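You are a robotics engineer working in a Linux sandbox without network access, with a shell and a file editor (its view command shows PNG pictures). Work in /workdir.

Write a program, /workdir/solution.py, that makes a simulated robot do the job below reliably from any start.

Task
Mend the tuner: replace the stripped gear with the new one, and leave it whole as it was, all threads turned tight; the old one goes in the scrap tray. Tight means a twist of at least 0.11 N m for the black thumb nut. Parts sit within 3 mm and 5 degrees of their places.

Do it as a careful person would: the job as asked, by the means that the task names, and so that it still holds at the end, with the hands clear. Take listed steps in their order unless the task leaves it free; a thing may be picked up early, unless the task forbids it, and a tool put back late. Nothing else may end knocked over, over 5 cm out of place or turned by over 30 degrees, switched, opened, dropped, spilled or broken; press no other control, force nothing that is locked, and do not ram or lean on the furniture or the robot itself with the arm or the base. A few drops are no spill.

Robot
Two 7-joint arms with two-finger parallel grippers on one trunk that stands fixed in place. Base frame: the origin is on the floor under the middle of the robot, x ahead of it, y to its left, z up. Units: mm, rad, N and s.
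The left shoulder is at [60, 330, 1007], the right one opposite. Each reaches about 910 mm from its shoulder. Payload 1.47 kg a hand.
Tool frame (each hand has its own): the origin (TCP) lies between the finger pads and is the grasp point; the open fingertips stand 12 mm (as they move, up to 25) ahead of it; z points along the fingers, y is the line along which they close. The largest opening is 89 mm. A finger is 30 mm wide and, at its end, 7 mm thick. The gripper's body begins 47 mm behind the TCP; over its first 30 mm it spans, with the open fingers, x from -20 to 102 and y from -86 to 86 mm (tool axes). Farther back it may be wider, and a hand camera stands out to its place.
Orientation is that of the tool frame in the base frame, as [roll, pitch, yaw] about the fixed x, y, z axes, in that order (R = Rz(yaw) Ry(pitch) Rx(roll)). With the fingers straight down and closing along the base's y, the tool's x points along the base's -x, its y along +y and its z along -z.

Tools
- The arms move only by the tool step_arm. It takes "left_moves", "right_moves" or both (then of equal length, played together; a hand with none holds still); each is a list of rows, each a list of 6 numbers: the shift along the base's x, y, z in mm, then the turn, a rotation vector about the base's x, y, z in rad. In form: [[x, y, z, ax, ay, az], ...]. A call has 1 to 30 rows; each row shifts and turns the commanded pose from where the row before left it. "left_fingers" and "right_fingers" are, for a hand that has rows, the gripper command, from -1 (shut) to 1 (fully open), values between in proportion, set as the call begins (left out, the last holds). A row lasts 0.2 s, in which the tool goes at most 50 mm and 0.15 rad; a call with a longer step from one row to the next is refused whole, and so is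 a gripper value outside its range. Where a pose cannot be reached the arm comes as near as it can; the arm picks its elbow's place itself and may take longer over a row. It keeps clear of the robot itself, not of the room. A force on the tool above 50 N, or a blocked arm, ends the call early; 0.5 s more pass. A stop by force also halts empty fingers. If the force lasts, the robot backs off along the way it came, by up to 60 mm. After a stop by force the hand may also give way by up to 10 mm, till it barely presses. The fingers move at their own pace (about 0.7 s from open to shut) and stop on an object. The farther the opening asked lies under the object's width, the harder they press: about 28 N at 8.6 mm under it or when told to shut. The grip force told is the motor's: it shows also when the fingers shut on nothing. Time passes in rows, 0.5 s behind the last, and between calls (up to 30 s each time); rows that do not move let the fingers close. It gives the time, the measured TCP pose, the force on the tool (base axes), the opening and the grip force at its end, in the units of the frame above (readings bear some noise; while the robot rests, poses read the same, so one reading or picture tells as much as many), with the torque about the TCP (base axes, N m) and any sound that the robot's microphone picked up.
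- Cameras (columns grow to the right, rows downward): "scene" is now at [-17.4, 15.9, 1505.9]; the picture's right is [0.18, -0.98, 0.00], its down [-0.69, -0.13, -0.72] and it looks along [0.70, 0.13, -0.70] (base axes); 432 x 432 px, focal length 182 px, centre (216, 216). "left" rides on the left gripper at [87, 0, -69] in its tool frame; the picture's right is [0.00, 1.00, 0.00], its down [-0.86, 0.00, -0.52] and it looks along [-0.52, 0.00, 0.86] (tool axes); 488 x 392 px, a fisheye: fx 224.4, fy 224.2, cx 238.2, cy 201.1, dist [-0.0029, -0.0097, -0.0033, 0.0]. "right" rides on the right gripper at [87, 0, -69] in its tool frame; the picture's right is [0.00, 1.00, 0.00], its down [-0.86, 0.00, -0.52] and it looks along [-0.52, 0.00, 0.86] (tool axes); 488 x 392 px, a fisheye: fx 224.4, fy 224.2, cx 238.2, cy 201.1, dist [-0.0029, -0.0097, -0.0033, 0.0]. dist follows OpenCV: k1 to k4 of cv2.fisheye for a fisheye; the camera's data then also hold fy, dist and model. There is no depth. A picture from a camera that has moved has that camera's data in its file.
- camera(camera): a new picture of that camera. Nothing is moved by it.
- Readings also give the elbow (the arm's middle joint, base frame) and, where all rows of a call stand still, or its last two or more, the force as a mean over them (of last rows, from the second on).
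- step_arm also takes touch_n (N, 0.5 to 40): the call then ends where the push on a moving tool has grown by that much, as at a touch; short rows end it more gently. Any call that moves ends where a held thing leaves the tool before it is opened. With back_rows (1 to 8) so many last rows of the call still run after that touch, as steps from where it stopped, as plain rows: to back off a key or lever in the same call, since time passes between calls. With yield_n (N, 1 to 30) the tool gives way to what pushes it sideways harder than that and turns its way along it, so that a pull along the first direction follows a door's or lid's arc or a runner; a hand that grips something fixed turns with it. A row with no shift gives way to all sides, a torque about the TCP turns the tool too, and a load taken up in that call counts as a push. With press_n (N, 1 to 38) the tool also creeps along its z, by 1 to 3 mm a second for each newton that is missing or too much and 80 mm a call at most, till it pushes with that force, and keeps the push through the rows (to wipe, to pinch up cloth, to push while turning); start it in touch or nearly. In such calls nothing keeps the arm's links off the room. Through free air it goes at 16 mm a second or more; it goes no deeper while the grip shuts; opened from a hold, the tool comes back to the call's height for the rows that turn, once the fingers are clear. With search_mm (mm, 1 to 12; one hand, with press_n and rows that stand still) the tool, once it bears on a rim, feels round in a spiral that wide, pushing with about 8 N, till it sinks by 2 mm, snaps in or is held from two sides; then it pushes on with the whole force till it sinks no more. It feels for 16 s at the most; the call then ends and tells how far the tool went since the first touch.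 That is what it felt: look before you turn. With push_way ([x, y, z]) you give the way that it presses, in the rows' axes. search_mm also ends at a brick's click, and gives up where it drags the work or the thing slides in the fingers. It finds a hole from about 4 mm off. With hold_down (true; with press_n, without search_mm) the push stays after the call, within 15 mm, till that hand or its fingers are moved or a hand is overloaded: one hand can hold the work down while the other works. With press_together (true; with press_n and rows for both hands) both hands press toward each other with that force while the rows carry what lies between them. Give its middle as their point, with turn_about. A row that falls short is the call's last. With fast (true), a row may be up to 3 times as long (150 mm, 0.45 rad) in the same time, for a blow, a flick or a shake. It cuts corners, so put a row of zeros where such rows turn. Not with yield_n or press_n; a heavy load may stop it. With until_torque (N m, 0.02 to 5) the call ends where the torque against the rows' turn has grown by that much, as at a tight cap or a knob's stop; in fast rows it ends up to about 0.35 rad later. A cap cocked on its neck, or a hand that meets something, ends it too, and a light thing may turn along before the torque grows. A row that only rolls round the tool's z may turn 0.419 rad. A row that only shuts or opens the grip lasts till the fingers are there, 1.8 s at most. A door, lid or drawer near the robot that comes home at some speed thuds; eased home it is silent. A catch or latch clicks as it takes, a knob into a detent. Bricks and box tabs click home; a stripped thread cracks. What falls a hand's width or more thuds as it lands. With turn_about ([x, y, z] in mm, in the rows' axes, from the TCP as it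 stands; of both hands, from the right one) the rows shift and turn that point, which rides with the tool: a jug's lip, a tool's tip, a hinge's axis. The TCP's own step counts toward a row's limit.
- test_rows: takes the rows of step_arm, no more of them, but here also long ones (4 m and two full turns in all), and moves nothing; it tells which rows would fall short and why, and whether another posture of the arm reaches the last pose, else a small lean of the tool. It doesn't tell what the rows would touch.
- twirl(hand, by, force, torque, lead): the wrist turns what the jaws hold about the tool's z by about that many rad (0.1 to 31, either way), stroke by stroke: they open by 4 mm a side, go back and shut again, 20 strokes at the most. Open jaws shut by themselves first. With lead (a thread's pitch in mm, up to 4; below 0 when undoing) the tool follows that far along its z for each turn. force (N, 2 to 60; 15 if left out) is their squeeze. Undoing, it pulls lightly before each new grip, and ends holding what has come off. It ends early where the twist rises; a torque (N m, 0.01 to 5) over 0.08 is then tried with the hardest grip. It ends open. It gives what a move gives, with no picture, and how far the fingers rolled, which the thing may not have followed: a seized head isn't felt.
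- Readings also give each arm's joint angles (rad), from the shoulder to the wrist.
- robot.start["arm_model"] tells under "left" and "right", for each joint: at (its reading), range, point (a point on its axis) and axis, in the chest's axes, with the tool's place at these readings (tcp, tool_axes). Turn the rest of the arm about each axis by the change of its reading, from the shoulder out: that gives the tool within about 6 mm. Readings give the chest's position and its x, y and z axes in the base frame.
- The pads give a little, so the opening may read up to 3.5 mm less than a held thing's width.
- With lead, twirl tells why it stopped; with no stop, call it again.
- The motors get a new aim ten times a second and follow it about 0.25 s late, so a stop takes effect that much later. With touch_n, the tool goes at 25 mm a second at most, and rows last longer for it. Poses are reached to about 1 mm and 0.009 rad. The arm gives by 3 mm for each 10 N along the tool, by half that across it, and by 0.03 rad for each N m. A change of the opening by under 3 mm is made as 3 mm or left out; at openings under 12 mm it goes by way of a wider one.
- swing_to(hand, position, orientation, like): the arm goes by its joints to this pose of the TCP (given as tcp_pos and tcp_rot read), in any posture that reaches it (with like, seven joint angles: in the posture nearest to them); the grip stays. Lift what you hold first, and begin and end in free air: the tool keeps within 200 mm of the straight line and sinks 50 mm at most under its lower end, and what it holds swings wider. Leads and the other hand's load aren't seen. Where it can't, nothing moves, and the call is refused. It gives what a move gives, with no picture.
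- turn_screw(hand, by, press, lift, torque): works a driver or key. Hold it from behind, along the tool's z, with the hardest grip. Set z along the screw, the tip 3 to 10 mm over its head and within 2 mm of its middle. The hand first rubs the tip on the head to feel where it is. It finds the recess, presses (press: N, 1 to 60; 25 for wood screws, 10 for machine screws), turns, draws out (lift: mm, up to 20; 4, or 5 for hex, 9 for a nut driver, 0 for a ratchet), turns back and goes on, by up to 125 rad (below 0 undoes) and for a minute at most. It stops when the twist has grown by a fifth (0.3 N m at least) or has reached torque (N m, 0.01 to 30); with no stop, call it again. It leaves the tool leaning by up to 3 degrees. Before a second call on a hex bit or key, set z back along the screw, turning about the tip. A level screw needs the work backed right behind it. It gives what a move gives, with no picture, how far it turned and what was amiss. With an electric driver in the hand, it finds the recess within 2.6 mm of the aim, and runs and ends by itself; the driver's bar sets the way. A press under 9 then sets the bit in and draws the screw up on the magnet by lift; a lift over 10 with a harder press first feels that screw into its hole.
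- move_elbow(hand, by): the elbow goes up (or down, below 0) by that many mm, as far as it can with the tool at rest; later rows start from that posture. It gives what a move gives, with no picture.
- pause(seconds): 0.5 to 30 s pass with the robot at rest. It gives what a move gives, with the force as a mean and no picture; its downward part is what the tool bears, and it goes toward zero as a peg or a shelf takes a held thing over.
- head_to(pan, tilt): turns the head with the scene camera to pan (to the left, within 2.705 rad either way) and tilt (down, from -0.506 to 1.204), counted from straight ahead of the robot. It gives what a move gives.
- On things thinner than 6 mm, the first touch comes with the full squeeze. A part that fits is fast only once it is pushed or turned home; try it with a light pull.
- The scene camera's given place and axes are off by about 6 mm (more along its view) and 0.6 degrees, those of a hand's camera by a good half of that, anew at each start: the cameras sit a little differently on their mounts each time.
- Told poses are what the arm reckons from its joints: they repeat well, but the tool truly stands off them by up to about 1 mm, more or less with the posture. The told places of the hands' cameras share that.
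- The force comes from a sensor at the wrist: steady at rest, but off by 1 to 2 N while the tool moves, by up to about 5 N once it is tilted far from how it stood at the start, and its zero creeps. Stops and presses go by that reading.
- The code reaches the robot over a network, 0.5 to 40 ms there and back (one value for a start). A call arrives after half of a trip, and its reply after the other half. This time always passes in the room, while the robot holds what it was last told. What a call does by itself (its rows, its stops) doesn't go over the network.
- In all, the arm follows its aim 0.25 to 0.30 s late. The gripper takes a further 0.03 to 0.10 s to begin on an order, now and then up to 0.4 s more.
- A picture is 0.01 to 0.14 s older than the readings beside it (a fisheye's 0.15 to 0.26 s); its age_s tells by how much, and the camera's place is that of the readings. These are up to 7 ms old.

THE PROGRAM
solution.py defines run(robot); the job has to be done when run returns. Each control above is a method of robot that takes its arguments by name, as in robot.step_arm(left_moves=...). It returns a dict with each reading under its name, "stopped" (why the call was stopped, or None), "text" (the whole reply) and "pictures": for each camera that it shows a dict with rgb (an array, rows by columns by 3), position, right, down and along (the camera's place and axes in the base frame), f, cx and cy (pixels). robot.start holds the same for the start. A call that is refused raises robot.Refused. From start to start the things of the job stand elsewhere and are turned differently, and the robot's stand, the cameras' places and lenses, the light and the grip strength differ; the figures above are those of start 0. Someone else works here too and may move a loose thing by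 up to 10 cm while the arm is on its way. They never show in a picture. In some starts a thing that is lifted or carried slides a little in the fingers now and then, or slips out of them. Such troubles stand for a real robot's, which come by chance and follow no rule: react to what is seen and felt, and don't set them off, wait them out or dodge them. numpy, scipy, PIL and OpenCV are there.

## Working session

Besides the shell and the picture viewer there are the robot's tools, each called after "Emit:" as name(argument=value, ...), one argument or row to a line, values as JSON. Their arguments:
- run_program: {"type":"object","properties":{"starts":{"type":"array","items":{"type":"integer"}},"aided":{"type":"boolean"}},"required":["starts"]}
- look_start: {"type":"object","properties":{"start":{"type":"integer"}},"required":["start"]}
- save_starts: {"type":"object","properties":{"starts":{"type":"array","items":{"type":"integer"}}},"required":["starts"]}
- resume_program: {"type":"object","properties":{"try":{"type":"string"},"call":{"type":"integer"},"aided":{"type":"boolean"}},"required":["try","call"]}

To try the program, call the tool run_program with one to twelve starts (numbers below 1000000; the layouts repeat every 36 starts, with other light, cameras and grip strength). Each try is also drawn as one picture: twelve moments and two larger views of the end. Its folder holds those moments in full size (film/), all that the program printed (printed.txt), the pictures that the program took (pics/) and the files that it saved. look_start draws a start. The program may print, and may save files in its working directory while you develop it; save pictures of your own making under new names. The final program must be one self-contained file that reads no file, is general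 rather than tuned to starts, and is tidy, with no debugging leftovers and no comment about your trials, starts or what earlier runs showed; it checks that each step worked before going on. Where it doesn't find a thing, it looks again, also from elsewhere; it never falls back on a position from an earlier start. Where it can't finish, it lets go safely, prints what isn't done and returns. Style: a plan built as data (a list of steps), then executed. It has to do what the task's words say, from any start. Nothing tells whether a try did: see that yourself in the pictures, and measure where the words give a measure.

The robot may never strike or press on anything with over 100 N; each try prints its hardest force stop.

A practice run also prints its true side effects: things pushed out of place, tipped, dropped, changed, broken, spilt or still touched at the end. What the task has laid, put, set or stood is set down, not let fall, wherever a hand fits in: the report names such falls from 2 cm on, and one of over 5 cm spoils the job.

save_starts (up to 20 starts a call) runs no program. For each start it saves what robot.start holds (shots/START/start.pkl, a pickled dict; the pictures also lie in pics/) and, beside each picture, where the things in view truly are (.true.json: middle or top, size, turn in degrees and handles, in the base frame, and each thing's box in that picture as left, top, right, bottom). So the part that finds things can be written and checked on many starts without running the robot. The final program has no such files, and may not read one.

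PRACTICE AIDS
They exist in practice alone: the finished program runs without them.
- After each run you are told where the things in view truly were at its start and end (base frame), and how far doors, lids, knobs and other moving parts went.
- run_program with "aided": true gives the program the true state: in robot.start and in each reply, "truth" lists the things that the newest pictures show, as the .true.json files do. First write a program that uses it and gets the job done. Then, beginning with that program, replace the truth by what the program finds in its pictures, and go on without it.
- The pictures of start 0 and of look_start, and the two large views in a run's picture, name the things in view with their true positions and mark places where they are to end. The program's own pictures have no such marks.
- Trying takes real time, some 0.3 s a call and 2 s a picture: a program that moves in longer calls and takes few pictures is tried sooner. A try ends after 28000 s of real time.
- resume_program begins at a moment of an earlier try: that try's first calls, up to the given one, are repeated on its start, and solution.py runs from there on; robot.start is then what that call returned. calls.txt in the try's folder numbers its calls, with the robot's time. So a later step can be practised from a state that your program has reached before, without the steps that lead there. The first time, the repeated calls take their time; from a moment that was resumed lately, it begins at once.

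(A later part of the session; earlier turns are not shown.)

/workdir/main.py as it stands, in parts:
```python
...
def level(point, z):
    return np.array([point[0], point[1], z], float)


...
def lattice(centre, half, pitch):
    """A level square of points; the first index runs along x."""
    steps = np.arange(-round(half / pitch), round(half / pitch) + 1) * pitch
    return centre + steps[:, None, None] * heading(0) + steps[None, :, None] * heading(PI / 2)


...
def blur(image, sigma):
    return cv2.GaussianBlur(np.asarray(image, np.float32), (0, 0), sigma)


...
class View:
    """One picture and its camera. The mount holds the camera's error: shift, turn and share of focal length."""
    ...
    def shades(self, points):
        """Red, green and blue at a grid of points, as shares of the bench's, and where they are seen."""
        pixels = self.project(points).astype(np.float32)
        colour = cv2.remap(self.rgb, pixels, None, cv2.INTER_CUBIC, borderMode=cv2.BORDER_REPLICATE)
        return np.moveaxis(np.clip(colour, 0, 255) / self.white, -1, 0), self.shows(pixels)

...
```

```bash
cd /workdir; sed -n 1,145p p2_job.py; sed -n 183,305p p2_job.py; sed -n 720,800p p2_job.py; sed -n 941,1014p p2_job.py
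```

```text
# ---------------------------------------------------------------- an arm

class Hand:
    """One arm. It keeps track of the commanded pose, since rows count from that one."""

    def __init__(self, robot, name):
        self.robot, self.name = robot, name
        self.side = 1 if name == "left" else -1
        self.shoulder = np.array([60.0, 330.0 * self.side, 1007.0])
        self.home = HOME * [1, self.side, 1]
        self.mount = np.zeros(7)
        self.reply = robot.start
        self.adopt_measured_pose()

    def reading(self, key):
        return np.array(self.reply[f"{self.name}_{key}"])

    @property
    def position(self):
        return self.reading("tcp_pos")

    @property
    def turn(self):
        return Rot.from_euler("xyz", self.reading("tcp_rot"))

    @property
    def opening(self):
        return float(self.reading("opening"))

    @property
    def lies_level(self):
        return self.lean > LOW_LEAN - 0.1

    def measured_angles(self):
        yaw, lean, _ = (self.turn * attitude(0).inv()).as_euler("ZYX")
        rough = self.bearing(self.position) + self.side * (PI + self.reading("joint angles")[6])
        return rough + wrap(yaw - rough), lean

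    def adopt_measured_pose(self):
        self.aim, self.aim_turn = self.position, self.turn
        self.yaw, self.lean = self.measured_angles()

    def bearing(self, point):
        return np.arctan2(*(point - self.shoulder)[1::-1])

    def yaw_range(self, point):
        return sorted(self.bearing(point) + self.side * roll for roll in WRIST_ROLL)

    def yaws_like(self, yaw, period, point):
        low, high = self.yaw_range(point)
        return list(np.arange(low + (yaw - low) % period, high, period))

    def yaw_near(self, yaw, point):
        middle = self.facing_back(point)
        return np.clip(middle + wrap(yaw - middle), *self.yaw_range(point))

    def facing_back(self, point):
        """The yaw at which the camera is on the far side of the fingers."""
        return self.bearing(point) + self.side * PI

    def reaches(self, point, yaw=0.0, lean=0.0):
        return np.linalg.norm(point - WRIST_BEHIND * attitude(yaw, lean).apply(UP) - self.shoulder) < WRIST_REACH

    def lean_to_reach(self, point, yaw):
        """The least lean at which the hand gets to the point, or None."""
        leans = np.arange(17 if abs(yaw - self.facing_back(point)) < 0.8 else 1) * 0.05
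        return next((lean for lean in leans if self.reaches(point, yaw, lean)), None)

    def pulled_in(self, point):
        """The nearest point toward the shoulder that the upright hand gets to."""
        steps = (point - back * heading(self.bearing(point)) for back in range(0, 600, 5))
        return next(filter(self.reaches, steps))

    def step(self, rows, opening=None, **options):
        """Plays the rows; tells whether they ran to their end."""
        options[f"{self.name}_moves"] = np.array(rows, float).tolist()
        if opening is not None:
            options[f"{self.name}_fingers"] = 2 * opening / WIDE - 1
        self.reply = self.robot.step_arm(**options)
        stopped = self.reply["stopped"]
        if stopped or "press_n" in options:
            self.adopt_measured_pose()
        require("left the tool" not in (stopped or ""), "the part slipped out of the fingers")
        return not stopped

    def move(self, point, yaw=None, lean=0.0, opening=None, stride=40.0, **options):
        """A straight move, stride mm a row at most; tells whether it ran to its end."""
        yaw = self.yaw if yaw is None else yaw
        shift, turn = point - self.aim, self.aim_turn
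        count = int(max(np.linalg.norm(shift) / stride, (abs(yaw - self.yaw) + abs(lean - self.lean)) / 0.13)) + 1
        rows = []
        for share in np.arange(1, count + 1) / count:
            before, turn = turn, attitude(self.yaw + share * (yaw - self.yaw), self.lean + share * (lean - self.lean))
            rows.append(np.r_[shift / count, (turn * before.inv()).as_rotvec()])
        rows += [np.zeros(6)] * 2
        if not all(self.step(rows[k:k + 30], opening, **options) for k in range(0, len(rows), 30)):
            return False
        if np.linalg.norm(self.position - point) > 4:
            self.adopt_measured_pose()
            return False
        self.aim = (point + self.position) / 2
        self.aim_turn = Rot.from_rotvec((self.turn * turn.inv()).as_rotvec() / 2) * turn
        self.yaw, self.lean = yaw, lean
        return True

    def go(self, point, yaw=None, lean=0.0, opening=None, stride=40.0):
        require(self.move(point, yaw, lean, opening, stride), "the hand did not get where it was sent")

    def lower(self, z, stride, touch):
        """Goes down to z or until it touches something; tells whether it did."""
        return not self.move(level(self.aim, z), self.yaw, self.lean, stride=stride, touch_n=touch)

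    def roll(self, by, rise=0.0, rate=0.4, **options):
        """Rolls the upright hand by rate rad a row at most; tells whether it ran to its end."""
        count = int(abs(by) / rate) + 1
        for first in range(0, count, 30):
            rows = min(30, count - first)
            if not self.step([[0, 0, rise / count, 0, 0, by / count]] * rows, **options):
                return False
            self.aim = self.aim + rise * rows / count * UP
            self.aim_turn = posed(by * rows / count) * self.aim_turn
            self.yaw += by * rows / count
        return True

    def raise_elbow(self):
        """Swings to its home in a posture from which all joints have room."""
        turn = attitude(self.facing_back(self.home)).as_euler("xyz")
        with contextlib.suppress(self.robot.Refused):
            self.reply = self.robot.swing_to(hand=self.name, position=self.home.tolist(), orientation=turn.tolist(),
                                             like=ELBOW_UP)
        self.adopt_measured_pose()

    def set_opening(self, opening):
        self.step([np.zeros(6)], opening)

    def holds(self, part):
        return part.width - 4.5 < self.opening < part.width + 1.5 and self.reading("grasp_force") > 8

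    def look(self):
        return View(self.robot.camera(camera=self.name)["pictures"][self.name], self.mount, self.opening)


def tips_under(lean):
class Job:
    def __init__(self, robot):
        self.robot = robot
        self.hands = [Hand(robot, "left"), Hand(robot, "right")]
        self.hand = None
        self.searches = 0
        self.stud = None        # its foot, at the bench's height
        self.worm_yaw = None
        self.tray = None        # middle and yaw
        self.drill = np.zeros((0, 3))   # points of the bench under the drill
        self.bare = np.zeros((0, 3))    # and points of bare bench, 10 mm apart
        self.survey = []
        self.last_seen = {}
        self.grip = None
        self.failed_grips = []  # place and yaw
        self.slides = 0         # how often in a row a part has slid on its way to the stud
        self.undone = 0.0       # the nut's turn from its seat
        self.unloaded = np.zeros(2)     # what the wrist reads as upward force and as twist when it bears nothing

    @property
    def bench(self):
        return self.stud[2]

    @property
    def button(self):
        """The point of the bench under the tuner's button."""
        return self.stud + posed(self.worm_yaw).apply([*BUTTON, 0])

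    @property
    def work_yaw(self):
        """The yaw at which the fingers close along the worm, with the camera away from it if the wrist allows."""
        return min(self.hand.yaws_like(self.worm_yaw, PI, self.stud), key=lambda yaw: abs(wrap(yaw - self.worm_yaw)))

    @property
    def gear_shift(self):
        """Where along the tool's x a gear is held so that the fingers clear the worm."""
        return -4.5 * np.sign(np.cos(self.work_yaw - self.worm_yaw))

    # ---- moving about and looking

    def carry_height(self, lean=0.0):
        return self.bench + CARRY + 20 * abs(lean)

    def rise(self, more=0.0):
        """Goes up to the carrying height; a level hand first backs out."""
        hand = self.hand
        height = self.carry_height(hand.lean) + more
        if hand.aim[2] > height - 2:
            return
        if hand.lies_level:
            hand.move(hand.aim - 55 * hand.turn.apply(UP), hand.yaw, hand.lean, stride=10)
        if not hand.move(level(hand.aim, height), hand.yaw, hand.lean, stride=15):
            hand.go(hand.pulled_in(level(hand.aim, height)), stride=15)

    def travel(self, point, yaw, lean=0.0, opening=None):
        """Up, and across to a place over the point."""
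        self.rise()
        self.hand.go(level(point, max(point[2], self.carry_height(lean))), yaw, lean, opening)

    def go_home(self):
        hand = self.hand
        self.rise(60 * hand.lies_level)
        hand.move(hand.pulled_in(level(hand.aim, self.bench + 170)))
        hand.move(hand.home, hand.facing_back(hand.home))

    def straighten_arm(self):
        """Some ways leave the arm twisted: a joint is then near its end, and the told heights are off."""
        if self.hand.lies_level or (abs(self.hand.reading("joint angles")[[0, 2, 4]]) > [1.3, 1.8, 1.6]).any():
            self.go_home()
            self.hand.raise_elbow()

    def hits_drill(self, place, yaw):
        along, across = along_across(self.drill, place, yaw)
        return ((along > -120) & (along < 45) & (abs(across) < np.interp(along, [-90, -40], [55, 95]))).any()

    def viewing_yaw(self, point):
        """A yaw at which the hand has room to look at the point and sees much bench, which keeps the exposure right."""
        hand = self.hand

        def cost(yaw):
            places = [viewpoint(level(point, self.bench + CARRY), yaw, aside) for aside in (-40, 40)]
            bench = (apart(self.bare, point + 100 * heading(yaw)) < 120).sum() / 450
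            return sum(5 * self.hits_drill(place, yaw) + apart(place, hand.pulled_in(place)) / 40 for place in places) \
                - bench + 0.08 * abs(yaw - hand.yaw) + 0.08 * abs(yaw - hand.facing_back(point))

        return min(np.linspace(*hand.yaw_range(point), 23)[1:-1], key=cost)

    def look_down_at(self, point, yaw, height=CARRY, aside=0.0):
        hand = self.hand
        place = viewpoint(level(point, self.bench + height), yaw, aside)
        while self.hits_drill(place, yaw):
            place += 5 * heading(np.arctan2(*(place - self.drill.mean(0))[1::-1]))
        lean = hand.lean_to_reach(place + 20 * UP, yaw)
        if lean is None or lean > 0.5:
            place, lean = hand.pulled_in(place), 0.0
        self.rise()
        hand.move(level(place, max(place[2], self.carry_height(lean))), yaw, lean, None if self.grip else WIDE)
        require(not hand.reply["stopped"], "the hand met something on its way")
        return hand.look()

    def look_under_button(self, point):
        away = point - self.button + 20 * heading(self.worm_yaw - PI / 2)
        sides = np.arctan2(away[1], away[0]) + np.array([-0.55, 0.55])
        places = [point + 110 * heading(side) for side in sides]
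        return [self.look_down_at(place, self.hand.yaw_near(side + PI, place)) for side, place in zip(sides, places)]

    def look_from_two_sides(self, point):
        if apart(point, self.button) < BUTTON_RADIUS + 22:
            return self.look_under_button(point)
        yaw = self.viewing_yaw(point)
        side = np.sign((self.hand.aim - point) @ heading(yaw + PI / 2)) or 1
        return [self.look_down_at(point, yaw, CARRY, aside) for aside in (40 * side, -40 * side)]

    def looks_around(self, point):
        """Pictures from many sides, for a thing that is not where it was."""
        for centre in (point, self.stud):
            for swing in (0.0, 2.1, -2.1):
                yield self.look_down_at(centre, self.hand.facing_back(centre) + swing, 190)
            yield from self.look_under_button(self.button)
        for turn in np.arange(4) * PI / 2:
            centre = self.stud + 130 * heading(self.worm_yaw + turn)
            yield self.look_down_at(centre, self.hand.facing_back(centre), 150)

    # ---- the steps

    def find_tuner(self):
        shift = np.array([25.0, -35.0, -15.0]) * self.searches
        if self.searches:
            self.robot.head_to(pan=self.robot.start["head pan, tilt"][0] + 0.3 * (-1) ** self.searches, tilt=0.8)
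        self.searches += 1
        for hand in self.hands:
            place = np.array([330.0, 210.0, 1170.0]) + shift
            hand.go(place * [1, hand.side, 1], hand.side * 0.05, -0.4, WIDE)
        views = [hand.look() for hand in self.hands] + [View(self.robot.camera(camera="scene")["pictures"]["scene"])]
        ahead = np.array([550.0, 0.0, 0.0])
        ahead[2] = find_bench_height(views, ahead, np.arange(700, 980, 5.0))
        tray = find_tray(views, ahead)
        others = ([tray[0]] if tray else []) + [place for view in views[:2] for place in part_guesses(view, NEW_GEAR, ahead)[:1]]
        for guess in tuner_guesses(views, ahead)[:3]:
            near = [place for place in others if apart(place, guess) < 270]
            worker, idle = sorted(self.hands, key=lambda hand: max([apart(guess, hand.shoulder) + 60]
                                                                   + [apart(place, hand.shoulder) for place in near]))
            if apart(guess, worker.shoulder) < 720 and self.inspect(guess, worker, idle):
                return
        raise Trouble("the tuner is nowhere to be seen")

    def inspect(self, guess, worker, idle):
        """Whether a closer look shows the tuner at guess."""
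        rest = np.array([290.0, 380.0 * idle.side, 1150.0])
        idle.go(rest, idle.bearing(rest) + idle.side * WRIST_ROLL[0])
        if worker is not self.hand:
            worker.raise_elbow()
        self.hand, self.stud = worker, guess
        yaw = worker.facing_back(guess)
        self.survey = [self.look_down_at(guess + 30 * heading(yaw), yaw, 210, aside) for aside in (40, -40)]
        bench = find_bench_height(self.survey, guess, guess[2] + np.arange(-90, 91, 3.0))
        fits = [match_tuner(view, level(guess, bench)) for view in self.survey]
        self.stud, self.worm_yaw, fit = max(fits, key=lambda found: found[2])
        return fit > 0.6 and apart(fits[0][0], fits[1][0]) < 12

    def survey_bench(self):
        hand = self.hand
        for roll, height in ((4.7, 170), (1.6, 170), (0.6, 115)):
            self.travel(hand.pulled_in(self.stud + height * UP), hand.bearing(self.stud) + hand.side * roll, opening=WIDE)
            self.survey.append(hand.look())
        hand.mount = calibrate(self.survey, self.stud, hand.mount, (24, 4))
        self.stud, self.worm_yaw, _ = max((match_tuner(view, self.stud) for view in self.survey[:2]), key=lambda found: found[2])
        self.shift_bench(-self.survey[0].told.apply(hand.mount[:3])[2])
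        self.tray = find_tray(self.survey, self.stud)
        self.drill = drill_base(self.survey, self.stud)
        points = lattice(self.stud, 400, 10)
        self.bare = points[np.any([view.bare(points) for view in self.survey], axis=0) & is_bright(self.survey, points)]
        gears = [place for view in self.survey for place in part_guesses(view, NEW_GEAR, self.stud + 5 * UP)[:2]]
        if gears:
            self.last_seen[NEW_GEAR] = max(gears, key=lambda place: (apart(np.array(gears), place) < 10).sum())

    def shift_bench(self, rise):
        """The pictures cannot tell a higher bench from a lower camera: this moves both."""
        self.stud = self.stud + rise * UP
        self.hand.mount[:3] += self.survey[0].told.inv().apply(rise * UP)
        for view in self.survey:
            view.set_mount(self.hand.mount)

    def feel_height(self):
        self.shift_bench(self.feel_top(SHUT, 16) - NUT_SEAT - NUT.height)
        require(abs(self.feel_top(SHUT) - NUT_SEAT - NUT.height) < 1, "the fingertips did not meet the top of the nut")

    def calibrate_closely(self):
        hand = self.hand
        spot, room, _ = self.free_spot(66)
        height = 28 if room > 62 else 55
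        low, high = hand.yaw_range(spot)
        self.travel(spot, low, opening=WIDE)
        views = [hand.look()]
        require(hand.move(spot + height * UP, stride=10, touch_n=4), "the free spot was not free")
        for yaw in np.linspace(low, high, 4):
            hand.roll(yaw - hand.yaw)
            hand.go(spot + height * UP, yaw)
            views.append(hand.look())
        self.rise()
        hand.mount = calibrate(self.survey + views, (self.stud + spot) / 2, hand.mount, (4, 3))
        self.survey += views[:1]

    def unscrew_nut(self):
    def clear_hands(self):
        self.go_home()
        self.hand.go(self.hand.home, opening=WIDE)

    # ---- when a step goes wrong

    def recover(self):
        """Gets the hand clear; it keeps hold only of a loose part."""
        if self.hand:
            self.hand.adopt_measured_pose()
            if not (self.grip and self.hand.holds(self.grip.part)):
                self.release()
            self.straighten_arm()
            self.rise()

    def give_up(self):
        if self.grip:
            self.lay_on_bench()
        if self.hand:
            self.clear_hands()


# ---------------------------------------------------------------- the plan

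@dataclass(frozen=True)
class Step:
    what: str
    actions: tuple          # each raises Trouble unless it worked
    tries: int


PLAN = [
    Step("find the tuner", (Job.find_tuner,), 4),
    Step("survey the bench", (Job.survey_bench,), 2),
    Step("feel the tuner's height", (Job.feel_height,), 2),
    Step("calibrate the hand's camera", (Job.calibrate_closely,), 2),
    Step("take the thumb nut off and lay it aside",
         (Job.unscrew_nut, Job.park_nut, Job.check_nut_parked), 8),
    Step("put the stripped gear in the scrap tray",
         (Job.straighten_arm, Job.take_old_gear, Job.scrap_old_gear, Job.check_old_gear_scrapped), 12),
    Step("seat the new gear",
         (Job.straighten_arm, Job.take_new_gear, Job.check_hub_is_up, Job.fit_new_gear, Job.check_new_gear_seated), 20),
    Step("screw the thumb nut on tight",
         (Job.straighten_arm, Job.start_nut, Job.tighten_nut, Job.check_tuner_whole), 20),
    Step("take the hands away", (Job.clear_hands,), 2),
]


def attempt(job, what, actions):
    try:
        for action in actions:
            action(job)
    except Exception as trouble:
        print(f"{what}: {trouble}")
        return False
    return True


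def carry_out(job, step):
    for _ in range(step.tries):
        if attempt(job, step.what, step.actions):
            return True
        attempt(job, "get the hand clear", (Job.recover,))
    return False


def run(robot):
    job = Job(robot)
    for number, step in enumerate(PLAN):
        if not carry_out(job, step):
            attempt(job, "let go", (Job.give_up,))
            print("Not done: " + "; ".join(left.what for left in PLAN[number:]))
            return
    print("The tuner is mended.")
```

```bash
cd /workdir; cat p3_dev.py | sed -n 1,103p; ls runs/054_start137/pics | head -8; ls runs/054_start137/film; head -16 runs/054_start137/calls.txt | cut -c1-200
```

```text
# ================= development hooks =================
import pickle as _pk, sys as _sys, time as _time, traceback as _tb
np.set_printoptions(suppress=True, precision=2, linewidth=200)
_LOG = []; _N = [0]; _TR = {}; _JOB = [None]; _T = [0.0]
def _log(*a):
    with open("log.txt", "a") as f: print(f"{_T[0]:6.1f}", *a, file=f)
def _fmt(x):
    if isinstance(x, (float, np.floating)): return f"{x:.2f}"
    if isinstance(x, np.ndarray): return str(x) if x.size < 12 else f"<{x.shape}>"
    if isinstance(x, (list, tuple)): return "(" + ", ".join(_fmt(y) for y in x[:5]) + ")"
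    if isinstance(x, Part): return x.name
    if isinstance(x, Pose): return f"Pose[{x.middle} yaw {np.degrees(x.yaw):.1f} tilt {x.tilt:.2f} fit {x.fit:.2f}]"
    if isinstance(x, View): return f"v{getattr(x, 'n', '?')}"
    if isinstance(x, (Job, Hand)) or callable(x): return ""
    return str(x)
def _trace(owner, name, args=True):
    f = owner[name] if isinstance(owner, dict) else getattr(owner, name)
    def g(*a, **k):
        r = f(*a, **k)
        _log(name, *([_fmt(x) for x in a] if args else []), "->", _fmt(r * [1, 1, 1, 100, 100, 100, 100] if name == "calibrate" else r))
        return r
    if isinstance(owner, dict): owner[name] = g
    else: setattr(owner, name, g)
for _n in ("find_bench_height", "tuner_guesses", "find_tray", "calibrate", "match_tuner", "match_plate"): _trace(globals(), _n, False)
for _n in ("find_part", "part_guesses", "fit_flat"): _trace(globals(), _n)
_trace(globals(), "tray_is_at", False)
_ta = Job.twist_after
def _ta2(s, t):
    r = _ta(s, t); _log(f"twist {t:.2f} undone {s.undone:.2f} -> {r:.3f}"); return r
Job.twist_after = _ta2
_gn = Job.grip_nut
def _gn2(s, y):
    _gn(s, y); _log(f"#{s.robot.calls} grip_nut undone {s.undone:.1f} tcp {s.hand.position} open {s.hand.opening} grasp {s.hand.reading('grasp_force')} F {s.hand.reading('ft_force')} unloaded {s.unloaded}")
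Job.grip_nut = _gn2
_nl = Job.nut_lifts_free
def _nl2(s):
    r = _nl(s); _log("lift F", s.hand.reading("ft_force"), s.unloaded, s.hand.position, r); return r
Job.nut_lifts_free = _nl2
for _n in ("nut_is_on_thread", "free_spot", "choose_grip", "seen_in_hand", "lower_onto_stud", "feel_for_hole", "nut_lifts_free", "shift_bench", "wind_up", "break_nut_loose", "feel_top"): _trace(Job, _n)
_SHORT = {"black thumb nut": "nut", "stripped gear": "old", "new gear": "new", "scrap tray inside": "tray", "open gear tuner": "tuner"}
class _Robot:
    def __init__(s, r): s._r = r; s.start = r.start; s.Refused = r.Refused; s.calls = 0
    def __getattr__(s, k):
        def call(**a):
            r = getattr(s._r, k)(**a); s.calls += 1; _T[0] = r.get("clock", _T[0]); s.last = r
            if r.get("stopped"): _log(f"#{s.calls} STOP", r["stopped"][:110], *[(r[h + "_tcp_pos"], r[h + "_ft_force"], r[h + "_moment"]) for h in ("left", "right") if h + "_moves" in a])
            for l in r["text"].split("\n") if k != "camera" else []:
                if l and not l.startswith(("left", "right", "chest", "head", "clock", "stopped")): _log(f"#{s.calls} TEXT", l[:200])
            return r
        return call
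_look = Hand.look
def _look2(s):
    v = _look(s); _N[0] += 1; v.n = _N[0]; tr = {_SHORT[t["name"]]: t for t in s.robot.last.get("truth") or [] if t["name"] in _SHORT}; _TR.update(tr)
    who = "/".join(_sys._getframe(k).f_code.co_name for k in (2, 1))
    _pk.dump(dict(pic=v.picture, mount=s.mount.copy(), opening=s.opening, pos=s.position, rot=s.reading("tcp_rot"), known=dict(_TR), who=who, stud=_JOB[0].stud, yaw=_JOB[0].worm_yaw), open(f"v{v.n:03d}.pkl", "wb"))
    g = _JOB[0].grip; ex = ""
    if g and (t := tr.get({"thumb nut": "nut", "stripped gear": "old", "new gear": "new"}[g.part.name])):
        ex = f"HELD {s.turn.inv().apply(np.array(t['centre']) - s.position)} tilt {t['tilt']} twist {np.degrees(wrap(np.radians(t['yaw']) - s.measured_angles()[0], PI / 2)):.1f}"
    now = {k: (t.get("centre", t.get("top")), t["yaw"], t.get("tilt")) for k, t in tr.items()}
    ch = {k: x for k, x in now.items() if _LAST.get(k) != x}; _LAST.update(now)
    _log(f"#{s.robot.calls} v{v.n} {who} tcp {s.position} yaw {s.yaw:.2f} open {s.opening} q {s.reading('joint angles')[[0,2,4]]}", ex, str(ch).replace(".0", "").replace("'", "") if ch else "")
    return v
_LAST = {}
Hand.look = _look2
_attempt = attempt
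def attempt(job, what, actions):
    _JOB[0] = job; _log(f"#{job.robot.calls} ==== {what}")
    if job.hand and not job.grip and what.startswith(("take the thumb", "put", "seat", "screw")):
        st = {k: v for k, v in job.__dict__.items() if k not in ("robot", "hands", "hand", "grip", "last_seen", "survey")}
        _pk.dump(dict(st=st, hand=job.hand.name, mount=job.hand.mount, seen={p.name: x for p, x in job.last_seen.items()}, survey=[v.picture for v in job.survey]), open(f"state{job.robot.calls:03d}.pk", "wb"))
    def wrapped(f):
        def g(j):
            try: f(j)
            except Trouble as t: _log("TROUBLE", t, "@", "/".join(x.name for x in _tb.extract_tb(t.__traceback__)[1:] if x.name not in ("g", "require"))); raise
            except Exception: _log("TROUBLE", _tb.format_exc()); raise
        return g
    return _attempt(job, what, [wrapped(f) for f in actions])
_run = run
def run(robot):
    t = _time.time()
    try: _run(_Robot(robot))
    except Exception: _log(_tb.format_exc()); print(_tb.format_exc()[-600:])
    print(f"t={_T[0]:.0f} real={_time.time() - t:.0f}")

def _restore(robot, path):
    s = _pk.load(open(path, "rb")); job = Job(robot); job.__dict__.update(s["st"]); _JOB[0] = job
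    job.hand = job.hands[s["hand"] == "right"]; job.hand.mount = s["mount"]
    job.last_seen = {p: s["seen"][p.name] for p in (NUT, OLD_GEAR, NEW_GEAR) if p.name in s["seen"]}
    job.survey = [View(p, s["mount"]) for p in s["survey"]]
    return job

_mv = Hand.move
def _mv2(s, point, yaw=None, lean=0.0, *a, **k):
    y0 = s.yaw; r = _mv(s, point, yaw, lean, *a, **k)
    if not r and not s.reply["stopped"]:
        _log("SHORT", point, "got", s.position, f"yaw {y0:.2f} ->", _fmt(yaw), f"got {s.yaw:.2f} lean {lean:.2f} got {s.lean:.2f}", s.reading("joint angles"), s.reading("elbow"))
    return r
Hand.move = _mv2
_hc = hub_contrast
def hub_contrast(v, m):
    r = _hc(v, m); _log(f"HUB {r:.3f} true tilt", _TR.get("new", {}).get("tilt")); return r
000_left.json
000_left.png
000_right.json
000_right.png
000_scene.json
000_scene.png
003_left.json
003_left.png
00_0s.png
01_24s.png
02_44s.png
03_66s.png
04_101s.png
05_129s.png
06_167s.png
07_208s.png
08_261s.png
09_306s.png
10_382s.png
11_459s.png
1 1.8 s step_arm
2 3.5 s step_arm
3 3.5 s camera
4 3.6 s camera
5 3.6 s camera
6 7.3 s step_arm
7 10.4 s swing_to
8 12.9 s step_arm
9 13.6 s step_arm
10 14.8 s head_to
11 17.6 s step_arm
12 23.5 s step_arm
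13 23.5 s camera
14 23.6 s camera
15 23.6 s camera
16 27.3 s step_arm
```

```bash
cd /workdir; ls -d runs/*/ | wc -l; grep -h -m1 "find_bench_height" runs/*/log.txt | awk '{print $4}' | sort -n | awk '{printf "%s ", $1}'; echo; grep -m1 "find_bench_height" runs/*/log.txt | awk '$5<845||$5>875'; sed -n 300,400p p1_vision.py
```

```text
137
700.00 809.62 844.66 844.66 851.08 854.16 854.89 855.01 856.27 856.64 857.02 857.05 857.61 857.90 858.23 858.40 858.72 858.79 858.83 859.14 859.55 859.98 859.99 860.05 860.15 860.66 860.71 860.90 861.17 861.19 861.26 861.86 862.45 862.58 862.63 862.79 862.83 862.84 862.99 862.99 863.02 863.23 863.23 863.28 863.40 863.41 863.53 863.61 863.73 863.91 863.93 864.21 864.23 864.29 864.37 864.97 865.21 865.34 865.55 866.21 867.08 867.48 867.87 868.47 868.47 868.66 870.85 870.87 870.87 871.26 871.96 877.36 877.39 
runs/022_start1/log.txt:   3.5 find_bench_height -> 877.36
runs/025_start29/log.txt:   3.5 find_bench_height -> 844.66
runs/025_start34/log.txt:   4.1 find_bench_height -> 809.62
runs/049_start1/log.txt:   3.5 find_bench_height -> 877.39
runs/054_start137/log.txt:   3.5 find_bench_height -> 700.00
runs/054_start29/log.txt:   3.5 find_bench_height -> 844.66
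def whole_tuner(a, b):
    worm = (abs(a - 20) < 5) & (abs(b) < 11)
    shaft = (abs(a - 20) < 2.5) & (b < -12)
    return ((off_plate(a, b) < 0) & (np.hypot(a, b) > 14) & ~worm) | shaft


def plate_edge(a, b):
    off = off_plate(a, b)
    return -off * np.exp(-off ** 2 / 2) * ((a < 11) | ((a > 25.5) & (abs(b) < 12)))


def match_pattern(view, stud, pattern, reach, yaws, pitch, size=32):
    """Stud and yaw at which a light-and-dark pattern at the plate's height fits best, and how well."""
    (_, _, blue), _ = view.shades(lattice(stud + PLATE_TOP * UP, size + reach, pitch))
    offsets = lattice(np.zeros(3), size, pitch)
    scores = np.array([cv2.matchTemplate(blue.astype(np.float32), blur(pattern(*along_across(offsets, 0, yaw)), 0.7),
                                         cv2.TM_CCOEFF_NORMED) for yaw in yaws])
    turn, *shift = peak(scores)
    place = stud + np.append(np.array(shift) - (scores.shape[1] - 1) / 2, 0) * pitch
    return place, np.interp(turn, np.arange(len(yaws)), yaws), scores.max()


def match_tuner(view, guess):
    return match_pattern(view, guess, whole_tuner, 60, np.arange(-PI, PI, PI / 36), 1.0)


def match_plate(view, stud, yaw):
    return match_pattern(view, stud, plate_edge, 7, yaw + np.linspace(-0.12, 0.12, 17), 0.25)


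def tuner_heights(a, b):
    """How high the tuner and its block stand over the bench, without gear and nut."""
    boxes = [(0, 0, 57, 42, 9.0), (0, 0, 38, 41, PLATE_TOP), (20, 0, 7, 26, NUT_SEAT), (20, -38, 4, 16, NUT_SEAT),
             (*BUTTON, BUTTON_RADIUS, BUTTON_RADIUS - 2, NUT_SEAT), (0, 0, 4, 4, STUD_TOP)]
    return np.max([top * ((abs(a - a0) < da) & (abs(b - b0) < db)) for a0, b0, da, db, top in boxes], axis=0)


def tray_red(red, green, blue):
    return (red > 0.15) * ramp(red / (green + 0.03), 1.7, 2.1) * ramp(green / (blue + 0.02), 1.35, 1.15)


def tray_inset(points, tray):
    return (TRAY_SIZE / 2 - abs(np.stack(along_across(points, *tray), -1))).min(-1)


def find_tray(views, centre, half=380, pitch=2.0):
    """The red tray's middle and the heading of its short side, or None."""
    points = lattice(centre + (TRAY_RIM - 4) * UP, half, pitch)
    votes, counts = 0, 0.3
    for view in views:
        rgb, seen = view.shades(points)
        votes += seen * tray_red(*rgb)
        counts += seen
    red = ndimage.binary_closing(votes / counts > 0.3, iterations=3)
    trays = []
    for outline in cv2.findContours(red.astype(np.uint8), cv2.RETR_EXTERNAL, cv2.CHAIN_APPROX_SIMPLE)[0]:
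        corners = cv2.boxPoints(cv2.minAreaRect(outline))[:, ::-1] * pitch
        sides = sorted((corners[1] - corners[0], corners[2] - corners[1]), key=np.linalg.norm)
        misfit = abs(np.linalg.norm(sides, axis=1) - TRAY_SIZE).sum()
        if misfit < 30 and cv2.contourArea(outline) * pitch ** 2 > 0.6 * TRAY_SIZE.prod():
            trays.append((misfit, level(points[0, 0, :2] + corners.mean(0), centre[2]), np.arctan2(*sides[0][::-1])))
    return min(trays, key=lambda tray: tray[0])[1:] if trays else None


def tray_is_at(view, tray):
    """Whether a view that may show only some of the tray has it where it was."""
    points = lattice(tray[0] + (TRAY_RIM - 4) * UP, 170, 2.0)
    rgb, seen = view.shades(points)
    red, inside = seen & (tray_red(*rgb) > 0.3), seen & (tray_inset(points, tray) > 0)
    return (red & inside).sum() > 0.65 * (red | inside).sum()


def drill_base(views, centre, pitch=5.0):
    """Points of the bench that the drill's green base covers; its table hangs over them."""
    points = lattice(centre + 20 * UP, 400, pitch)
    votes = 0
    for view in views:
        rgb, seen = view.shades(points)
        red, green, blue = (blur(channel, 0.8) for channel in rgb)
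        votes += seen & (green > 1.05 * red) & (green > 0.12) & (green < 0.65) & (green > 0.9 * blue)
    patches, _ = ndimage.label(ndimage.binary_opening(votes > 0, iterations=2))
    return points[(patches > 0) & (np.bincount(patches.ravel())[patches] * pitch ** 2 > 1000)] - 20 * UP


# ---------------------------------------------------------------- the loose parts

def black(red, green, blue):
    return ramp(red, 0.5, 0.35) * ramp(red - blue, 0.12, 0.06) * ramp(green - red, 0.08, 0.04)


def dark_brown(red, green, blue):
    return ramp(red, 0.68, 0.55) * ramp(red / (blue + 0.03), 1.2, 1.5) * ramp(green / (blue + 0.02), 1.02, 1.12) \
        * ramp(green / (red + 0.02), 0.85, 0.75)


def brass(red, green, blue):
    return ramp(green / (blue + 0.03), 1.25, 1.7) * ramp(green / (red + 0.02), 0.62, 0.75) \
        * ramp(red / (green + 0.02), 0.85, 0.95)


@dataclass(frozen=True)
```

```bash
cd /workdir; cat > first.py <<'E'
import glob, json, os, re, numpy as np
from PIL import Image
def load(p):
    d = json.load(open(p[:-4] + ".json")); d["rgb"] = np.array(Image.open(p).convert("RGB")); return d
def sets():
    out = {}
    for r in sorted(glob.glob("runs/*/")):
        ps = [r + "pics/" + n for n in ("003_left.png", "004_right.png", "005_scene.png")]
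        if all(map(os.path.exists, ps)):
            out[int(re.search(r"start(\d+)", r).group(1))] = ps
    return out
E
python - <<'E'
import first, json
s = first.sets(); print(len(s), sorted(s))
print({k:v for k,v in first.load(s[137][0]).items() if k!='rgb'})
from PIL import Image
ims=[Image.open(p).convert("RGB") for p in s[137]]
W=Image.new("RGB",(sum(i.width for i in ims),432))
x=0
for i in ims: W.paste(i,(x,0)); x+=i.width
W.save("v/c.png")
E
ls shots | wc -l
```

```text
72 [1, 3, 7, 8, 9, 10, 11, 13, 14, 15, 16, 17, 18, 19, 20, 21, 22, 23, 24, 25, 26, 27, 28, 29, 30, 31, 32, 33, 34, 35, 37, 38, 40, 41, 42, 43, 44, 45, 46, 47, 65, 100, 101, 102, 103, 104, 105, 106, 107, 108, 109, 110, 111, 112, 113, 114, 115, 116, 117, 118, 137, 201, 202, 203, 204, 205, 206, 207, 208, 209, 210, 211]
{'position': [223.8, 204.9, 1200.3], 'right': [-0.0495, 0.9988, -0.0013], 'down': [0.5894, 0.0302, 0.8073], 'along': [0.8063, 0.0392, -0.5902], 'f': 224.4, 'cx': 238.2, 'cy': 201.1, 'fy': 224.2, 'dist': [-0.0029, -0.0097, -0.0033, 0.0], 'model': 'fisheye', 'age_s': 0.169}
36
```

View /workdir/v/c.png

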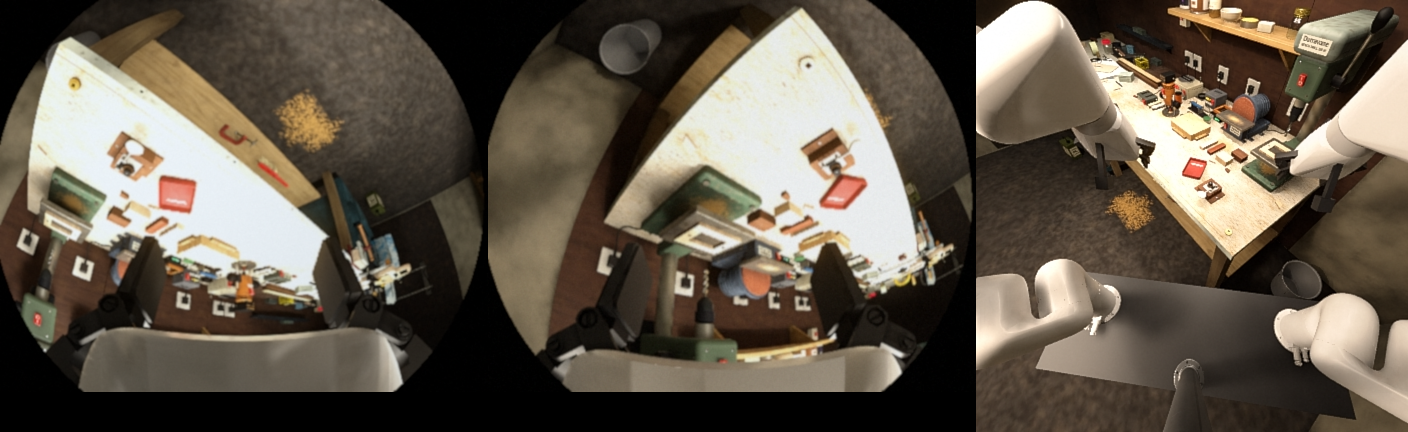

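```bash
cd /workdir; nproc; cat > hcurve.py <<'E'
import first, main as m, numpy as np, itertools, pickle
from multiprocessing import Pool
H = np.arange(700, 980, 5.0)
def curve(ps):
    views = [m.View(first.load(p)) for p in ps]
    c = np.array([550., 0, 0])
    sc = np.zeros((len(H), 3))
    for k, z in enumerate(H):
        laid = [view.shades(m.lattice(m.level(c, z), 320, 4)) for view in views]
        laid = [(m.blur(np.minimum(rgb[2], 1), 0.7) - m.blur(np.minimum(rgb[2], 1), 4), seen) for rgb, seen in laid]
        for n, ((a, sa), (b, sb)) in enumerate(itertools.combinations(laid, 2)):
            both = sa & sb
            sc[k, n] = (a * b)[both].sum() / np.sqrt(((a * a)[both].sum() + 10) * ((b * b)[both].sum() + 10))
    return sc
if __name__ == "__main__":
    s = first.sets()
    with Pool(4) as p: r = dict(zip(s, p.map(curve, s.values())))
    pickle.dump(r, open("hcurve.pk", "wb"))
    for k, sc in sorted(r.items()):
        t = sc.sum(1); near = abs(H - 860) <= 20
        print(k, int(H[t.argmax()]), f"{t[near].max():.2f} {t[abs(H-860)>45].max():.2f}", end=" | ")
    print(); print(np.round(r[137][::2].T, 2))
E
python hcurve.py
```

```text
2
1 875 0.43 0.18 | 3 865 0.28 0.17 | 7 860 0.82 0.20 | 8 870 0.48 0.29 | 9 850 0.84 0.38 | 10 855 0.42 0.31 | 11 860 0.86 0.19 | 13 865 0.36 0.15 | 14 855 0.87 0.19 | 15 870 0.83 0.04 | 16 860 0.49 0.02 | 17 865 0.47 0.38 | 18 860 0.72 0.04 | 19 860 0.52 0.05 | 20 865 0.68 0.23 | 21 870 1.22 0.33 | 22 860 0.84 0.15 | 23 860 0.37 0.06 | 24 855 0.74 0.25 | 25 855 0.59 0.07 | 26 865 0.92 0.13 | 27 860 0.90 0.28 | 28 865 0.74 0.22 | 29 845 0.33 0.12 | 30 860 0.59 0.35 | 31 865 0.52 0.11 | 32 870 0.42 0.10 | 33 865 0.48 0.08 | 34 810 0.30 0.35 | 35 870 0.57 0.10 | 37 870 0.83 0.15 | 38 860 0.79 0.15 | 40 865 0.56 0.33 | 41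 865 0.36 0.11 | 42 865 0.27 0.20 | 43 860 0.76 0.24 | 44 870 0.48 0.15 | 45 865 0.59 0.11 | 46 855 0.25 0.10 | 47 855 0.49 0.12 | 65 865 0.51 0.11 | 100 865 0.59 0.17 | 101 865 0.88 0.24 | 102 860 0.59 0.36 | 103 855 1.06 0.31 | 104 860 0.51 0.07 | 105 855 1.04 0.42 | 106 815 0.20 0.38 | 107 865 1.02 0.26 | 108 860 0.93 0.32 | 109 870 0.99 0.14 | 110 865 0.84 0.18 | 111 860 1.20 0.14 | 112 860 0.40 0.15 | 113 865 0.69 0.20 | 114 865 0.85 0.24 | 115 865 1.00 0.25 | 116 865 0.64 0.11 | 117 860 0.91 0.28 | 118 860 0.68 0.21 | 137 700 0.27 0.28 | 201 870 1.19 0.23 | 202 855 0.94 0.36 | 203 850 0.83 0.11 | 204 870 0.34 0.13 | 205 860 0.68 0.13 | 206 860 1.03 0.27 | 207 860 0.29 0.07 | 208 865 0.60 0.16 | 209 865 0.51 0.11 | 210 860 0.93 0.39 | 211 870 1.07 0.14 | 
[[ 0.1   0.06  0.02 -0.02 -0.04 -0.04 -0.03 -0.03  0.    0.02 -0.02 -0.08
  -0.07  0.01  0.11  0.18  0.24  0.21  0.1   0.01 -0.02 -0.03  0.01  0.01
  -0.05 -0.04 -0.02  0.04]
 [ 0.08  0.09  0.08  0.07  0.06  0.05  0.06  0.07  0.06  0.06  0.06  0.07
   0.08  0.04 -0.03 -0.07 -0.07 -0.09 -0.15 -0.12 -0.04 -0.    0.01  0.01
  -0.01 -0.03 -0.05 -0.05]
 [ 0.1   0.09  0.08  0.09  0.12  0.13  0.1   0.05  0.   -0.02 -0.06 -0.08
  -0.09 -0.07  0.01  0.1   0.09  0.01 -0.07 -0.11 -0.12 -0.1  -0.07 -0.05
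  -0.03  0.   -0.01 -0.03]]
```

```bash
cd /workdir; cat > hcurve2.py <<'E'
import first, main as m, numpy as np, itertools, pickle, cv2
from multiprocessing import Pool
cv2.setNumThreads(1)
H = np.arange(700, 980, 5.0)
def corr(laid):
    t = 0
    for (a, sa), (b, sb) in itertools.combinations(laid, 2):
        both = sa & sb
        t += (a * b)[both].sum() / np.sqrt(((a * a)[both].sum() + 10) * ((b * b)[both].sum() + 10))
    return t
def mblur(x, seen, s):
    return m.blur(x * seen, s) / (m.blur(seen, s) + 1e-3)
def curve(ps):
    views = [m.View(first.load(p)) for p in ps]
    c = np.array([550., 0, 0])
    out = []
    for z in H:
        laid = [view.shades(m.lattice(m.level(c, z), 320, 4)) for view in views]
        row = []
        for s1, s2 in ((0.7, 4), (1.5, 8), (2.5, 15), (2.5, 40)):
            row.append(corr([(mblur(np.minimum(rgb[2], 1), seen, s1) - mblur(np.minimum(rgb[2], 1), seen, s2), seen) for rgb, seen in laid]))
        for s1, s2 in ((1.5, 8), (2.5, 15)):
            f = lambda rgb: np.clip(rgb[0] - rgb[1], 0, 1) * 3
            row.append(corr([(mblur(f(rgb), seen, s1) - mblur(f(rgb), seen, s2), seen) for rgb, seen in laid]))
        out.append(row)
    return np.array(out)
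if __name__ == "__main__":
    s = first.sets()
    with Pool(2) as p: r = dict(zip(s, p.map(curve, s.values())))
    pickle.dump(r, open("hcurve2.pk", "wb"))
    for j in range(6):
        e = np.array([H[sc[:, j].argmax()] for sc in r.values()])
        mg = np.array([sc[abs(H - 865) <= 20, j].max() - sc[abs(H - 865) > 60, j].max() for sc in r.values()])
        pk = np.array([sc[:, j].max() for sc in r.values()])
        print(j, np.sort(e)[[0, 1, 2, 36, -3, -2, -1]], "margin", np.round(np.sort(mg)[:5], 2), "peak", np.round(np.sort(pk)[[0,1,2,36]], 2))
E
time python hcurve2.py
```

```text
0 [700. 810. 815. 860. 870. 870. 875.] margin [-0.03  0.    0.06  0.06  0.11] peak [0.24 0.26 0.28 0.68]
1 [815. 820. 850. 860. 870. 875. 875.] margin [-0.08  0.14  0.46  0.5   0.54] peak [0.82 0.85 0.85 1.34]
2 [825. 840. 845. 860. 870. 870. 870.] margin [0.14 0.37 0.58 0.63 0.64] peak [1.61 1.62 1.68 1.97]
3 [825. 840. 840. 855. 865. 865. 865.] margin [0.12 0.29 0.33 0.35 0.35] peak [2.1  2.18 2.18 2.38]
4 [855. 855. 860. 870. 880. 880. 880.] margin [0.16 0.7  0.71 0.75 0.76] peak [0.4  0.87 0.95 1.63]
5 [850. 855. 855. 870. 880. 880. 880.] margin [0.51 0.84 0.89 0.98 0.99] peak [1.01 1.73 1.76 2.21]
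real	1m4.285s
user	2m7.169s
sys	0m0.383s
```

```bash
cd /workdir; cat runs/041_start101/printed.txt; grep -n -i "stop" runs/041_start101/calls.txt | head; ls -d runs/*start101; wc -l runs/041_start101/calls.txt; grep -l "passed its limit" runs/*/log.txt; grep -h "passed its limit" runs/04*/log.txt runs/05*/log.txt | cut -c1-220
```

```text
seat the new gear: the new gear has moved
The tuner is mended.
runs/041_start101
runs/042_start101
runs/043_start101
runs/044_start101
runs/045_start101
runs/046_start101
253 runs/041_start101/calls.txt
runs/030_start18/log.txt
runs/054_start137/log.txt
  12.9 #8 STOP stopped in row 10 (right hand): the force on the tool passed its limit at 113 N (the readings are from after t ([586.1, -170.2, 928.1], [0.2, 0.1, 0.1], [-0.03, 0.03, 0.02])
```

```bash
cd /workdir; python - <<'E'
import pickle, numpy as np, first
H = np.arange(700, 980, 5.0)
r = pickle.load(open("hcurve2.pk","rb"))
for w in ([0,0,1,0,0,1],[0,1,0,0,1,0],[0,1,1,0,1,1],[0,1,0,0,0,1]):
    t = {k: sc @ np.array(w) for k, sc in r.items()}
    e = np.array([H[x.argmax()] for x in t.values()]); mg = np.array([x[abs(H-865)<=20].max()-x[abs(H-865)>60].max() for x in t.values()])
    ks = np.array(list(t)); o = np.argsort(mg)[:4]
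    print(w, np.sort(e)[[0,1,2,36,-3,-2,-1]], ks[o], np.round(mg[o],2), np.round(np.sort([x.max() for x in t.values()])[:4],2), "far max", np.round(max(x[abs(H-865)>60].max() for x in t.values()),2))
s = first.sets()
from PIL import Image
W=Image.new("RGB",(1408,800))
for y,k in enumerate((34,106)):
    x=0
    for p in s[k]:
        i=Image.open(p).convert("RGB"); W.paste(i,(x,y*400)); x+=i.width
W.save("v/c.png")
E
```

```text
[0, 0, 1, 0, 0, 1] [850. 850. 855. 865. 875. 875. 875.] [106  31  10  47] [0.54 1.7  1.71 1.75] [2.42 3.46 3.47 3.54] far max 2.58
[0, 1, 0, 0, 1, 0] [815. 850. 855. 865. 875. 875. 875.] [106 102  30 137] [-0.07  1.12  1.16  1.17] [1.22 1.64 1.8  1.93] far max 1.43
[0, 1, 1, 0, 1, 1] [825. 850. 855. 865. 875. 875. 875.] [106  30 102  31] [0.46 2.93 2.94 3.2 ] [3.49 5.19 5.23 5.45] far max 3.59
[0, 1, 0, 0, 0, 1] [825. 850. 850. 865. 875. 875. 880.] [106 102  30  23] [0.31 1.64 1.66 1.68] [1.7  2.58 2.58 2.66] far max 1.74
```

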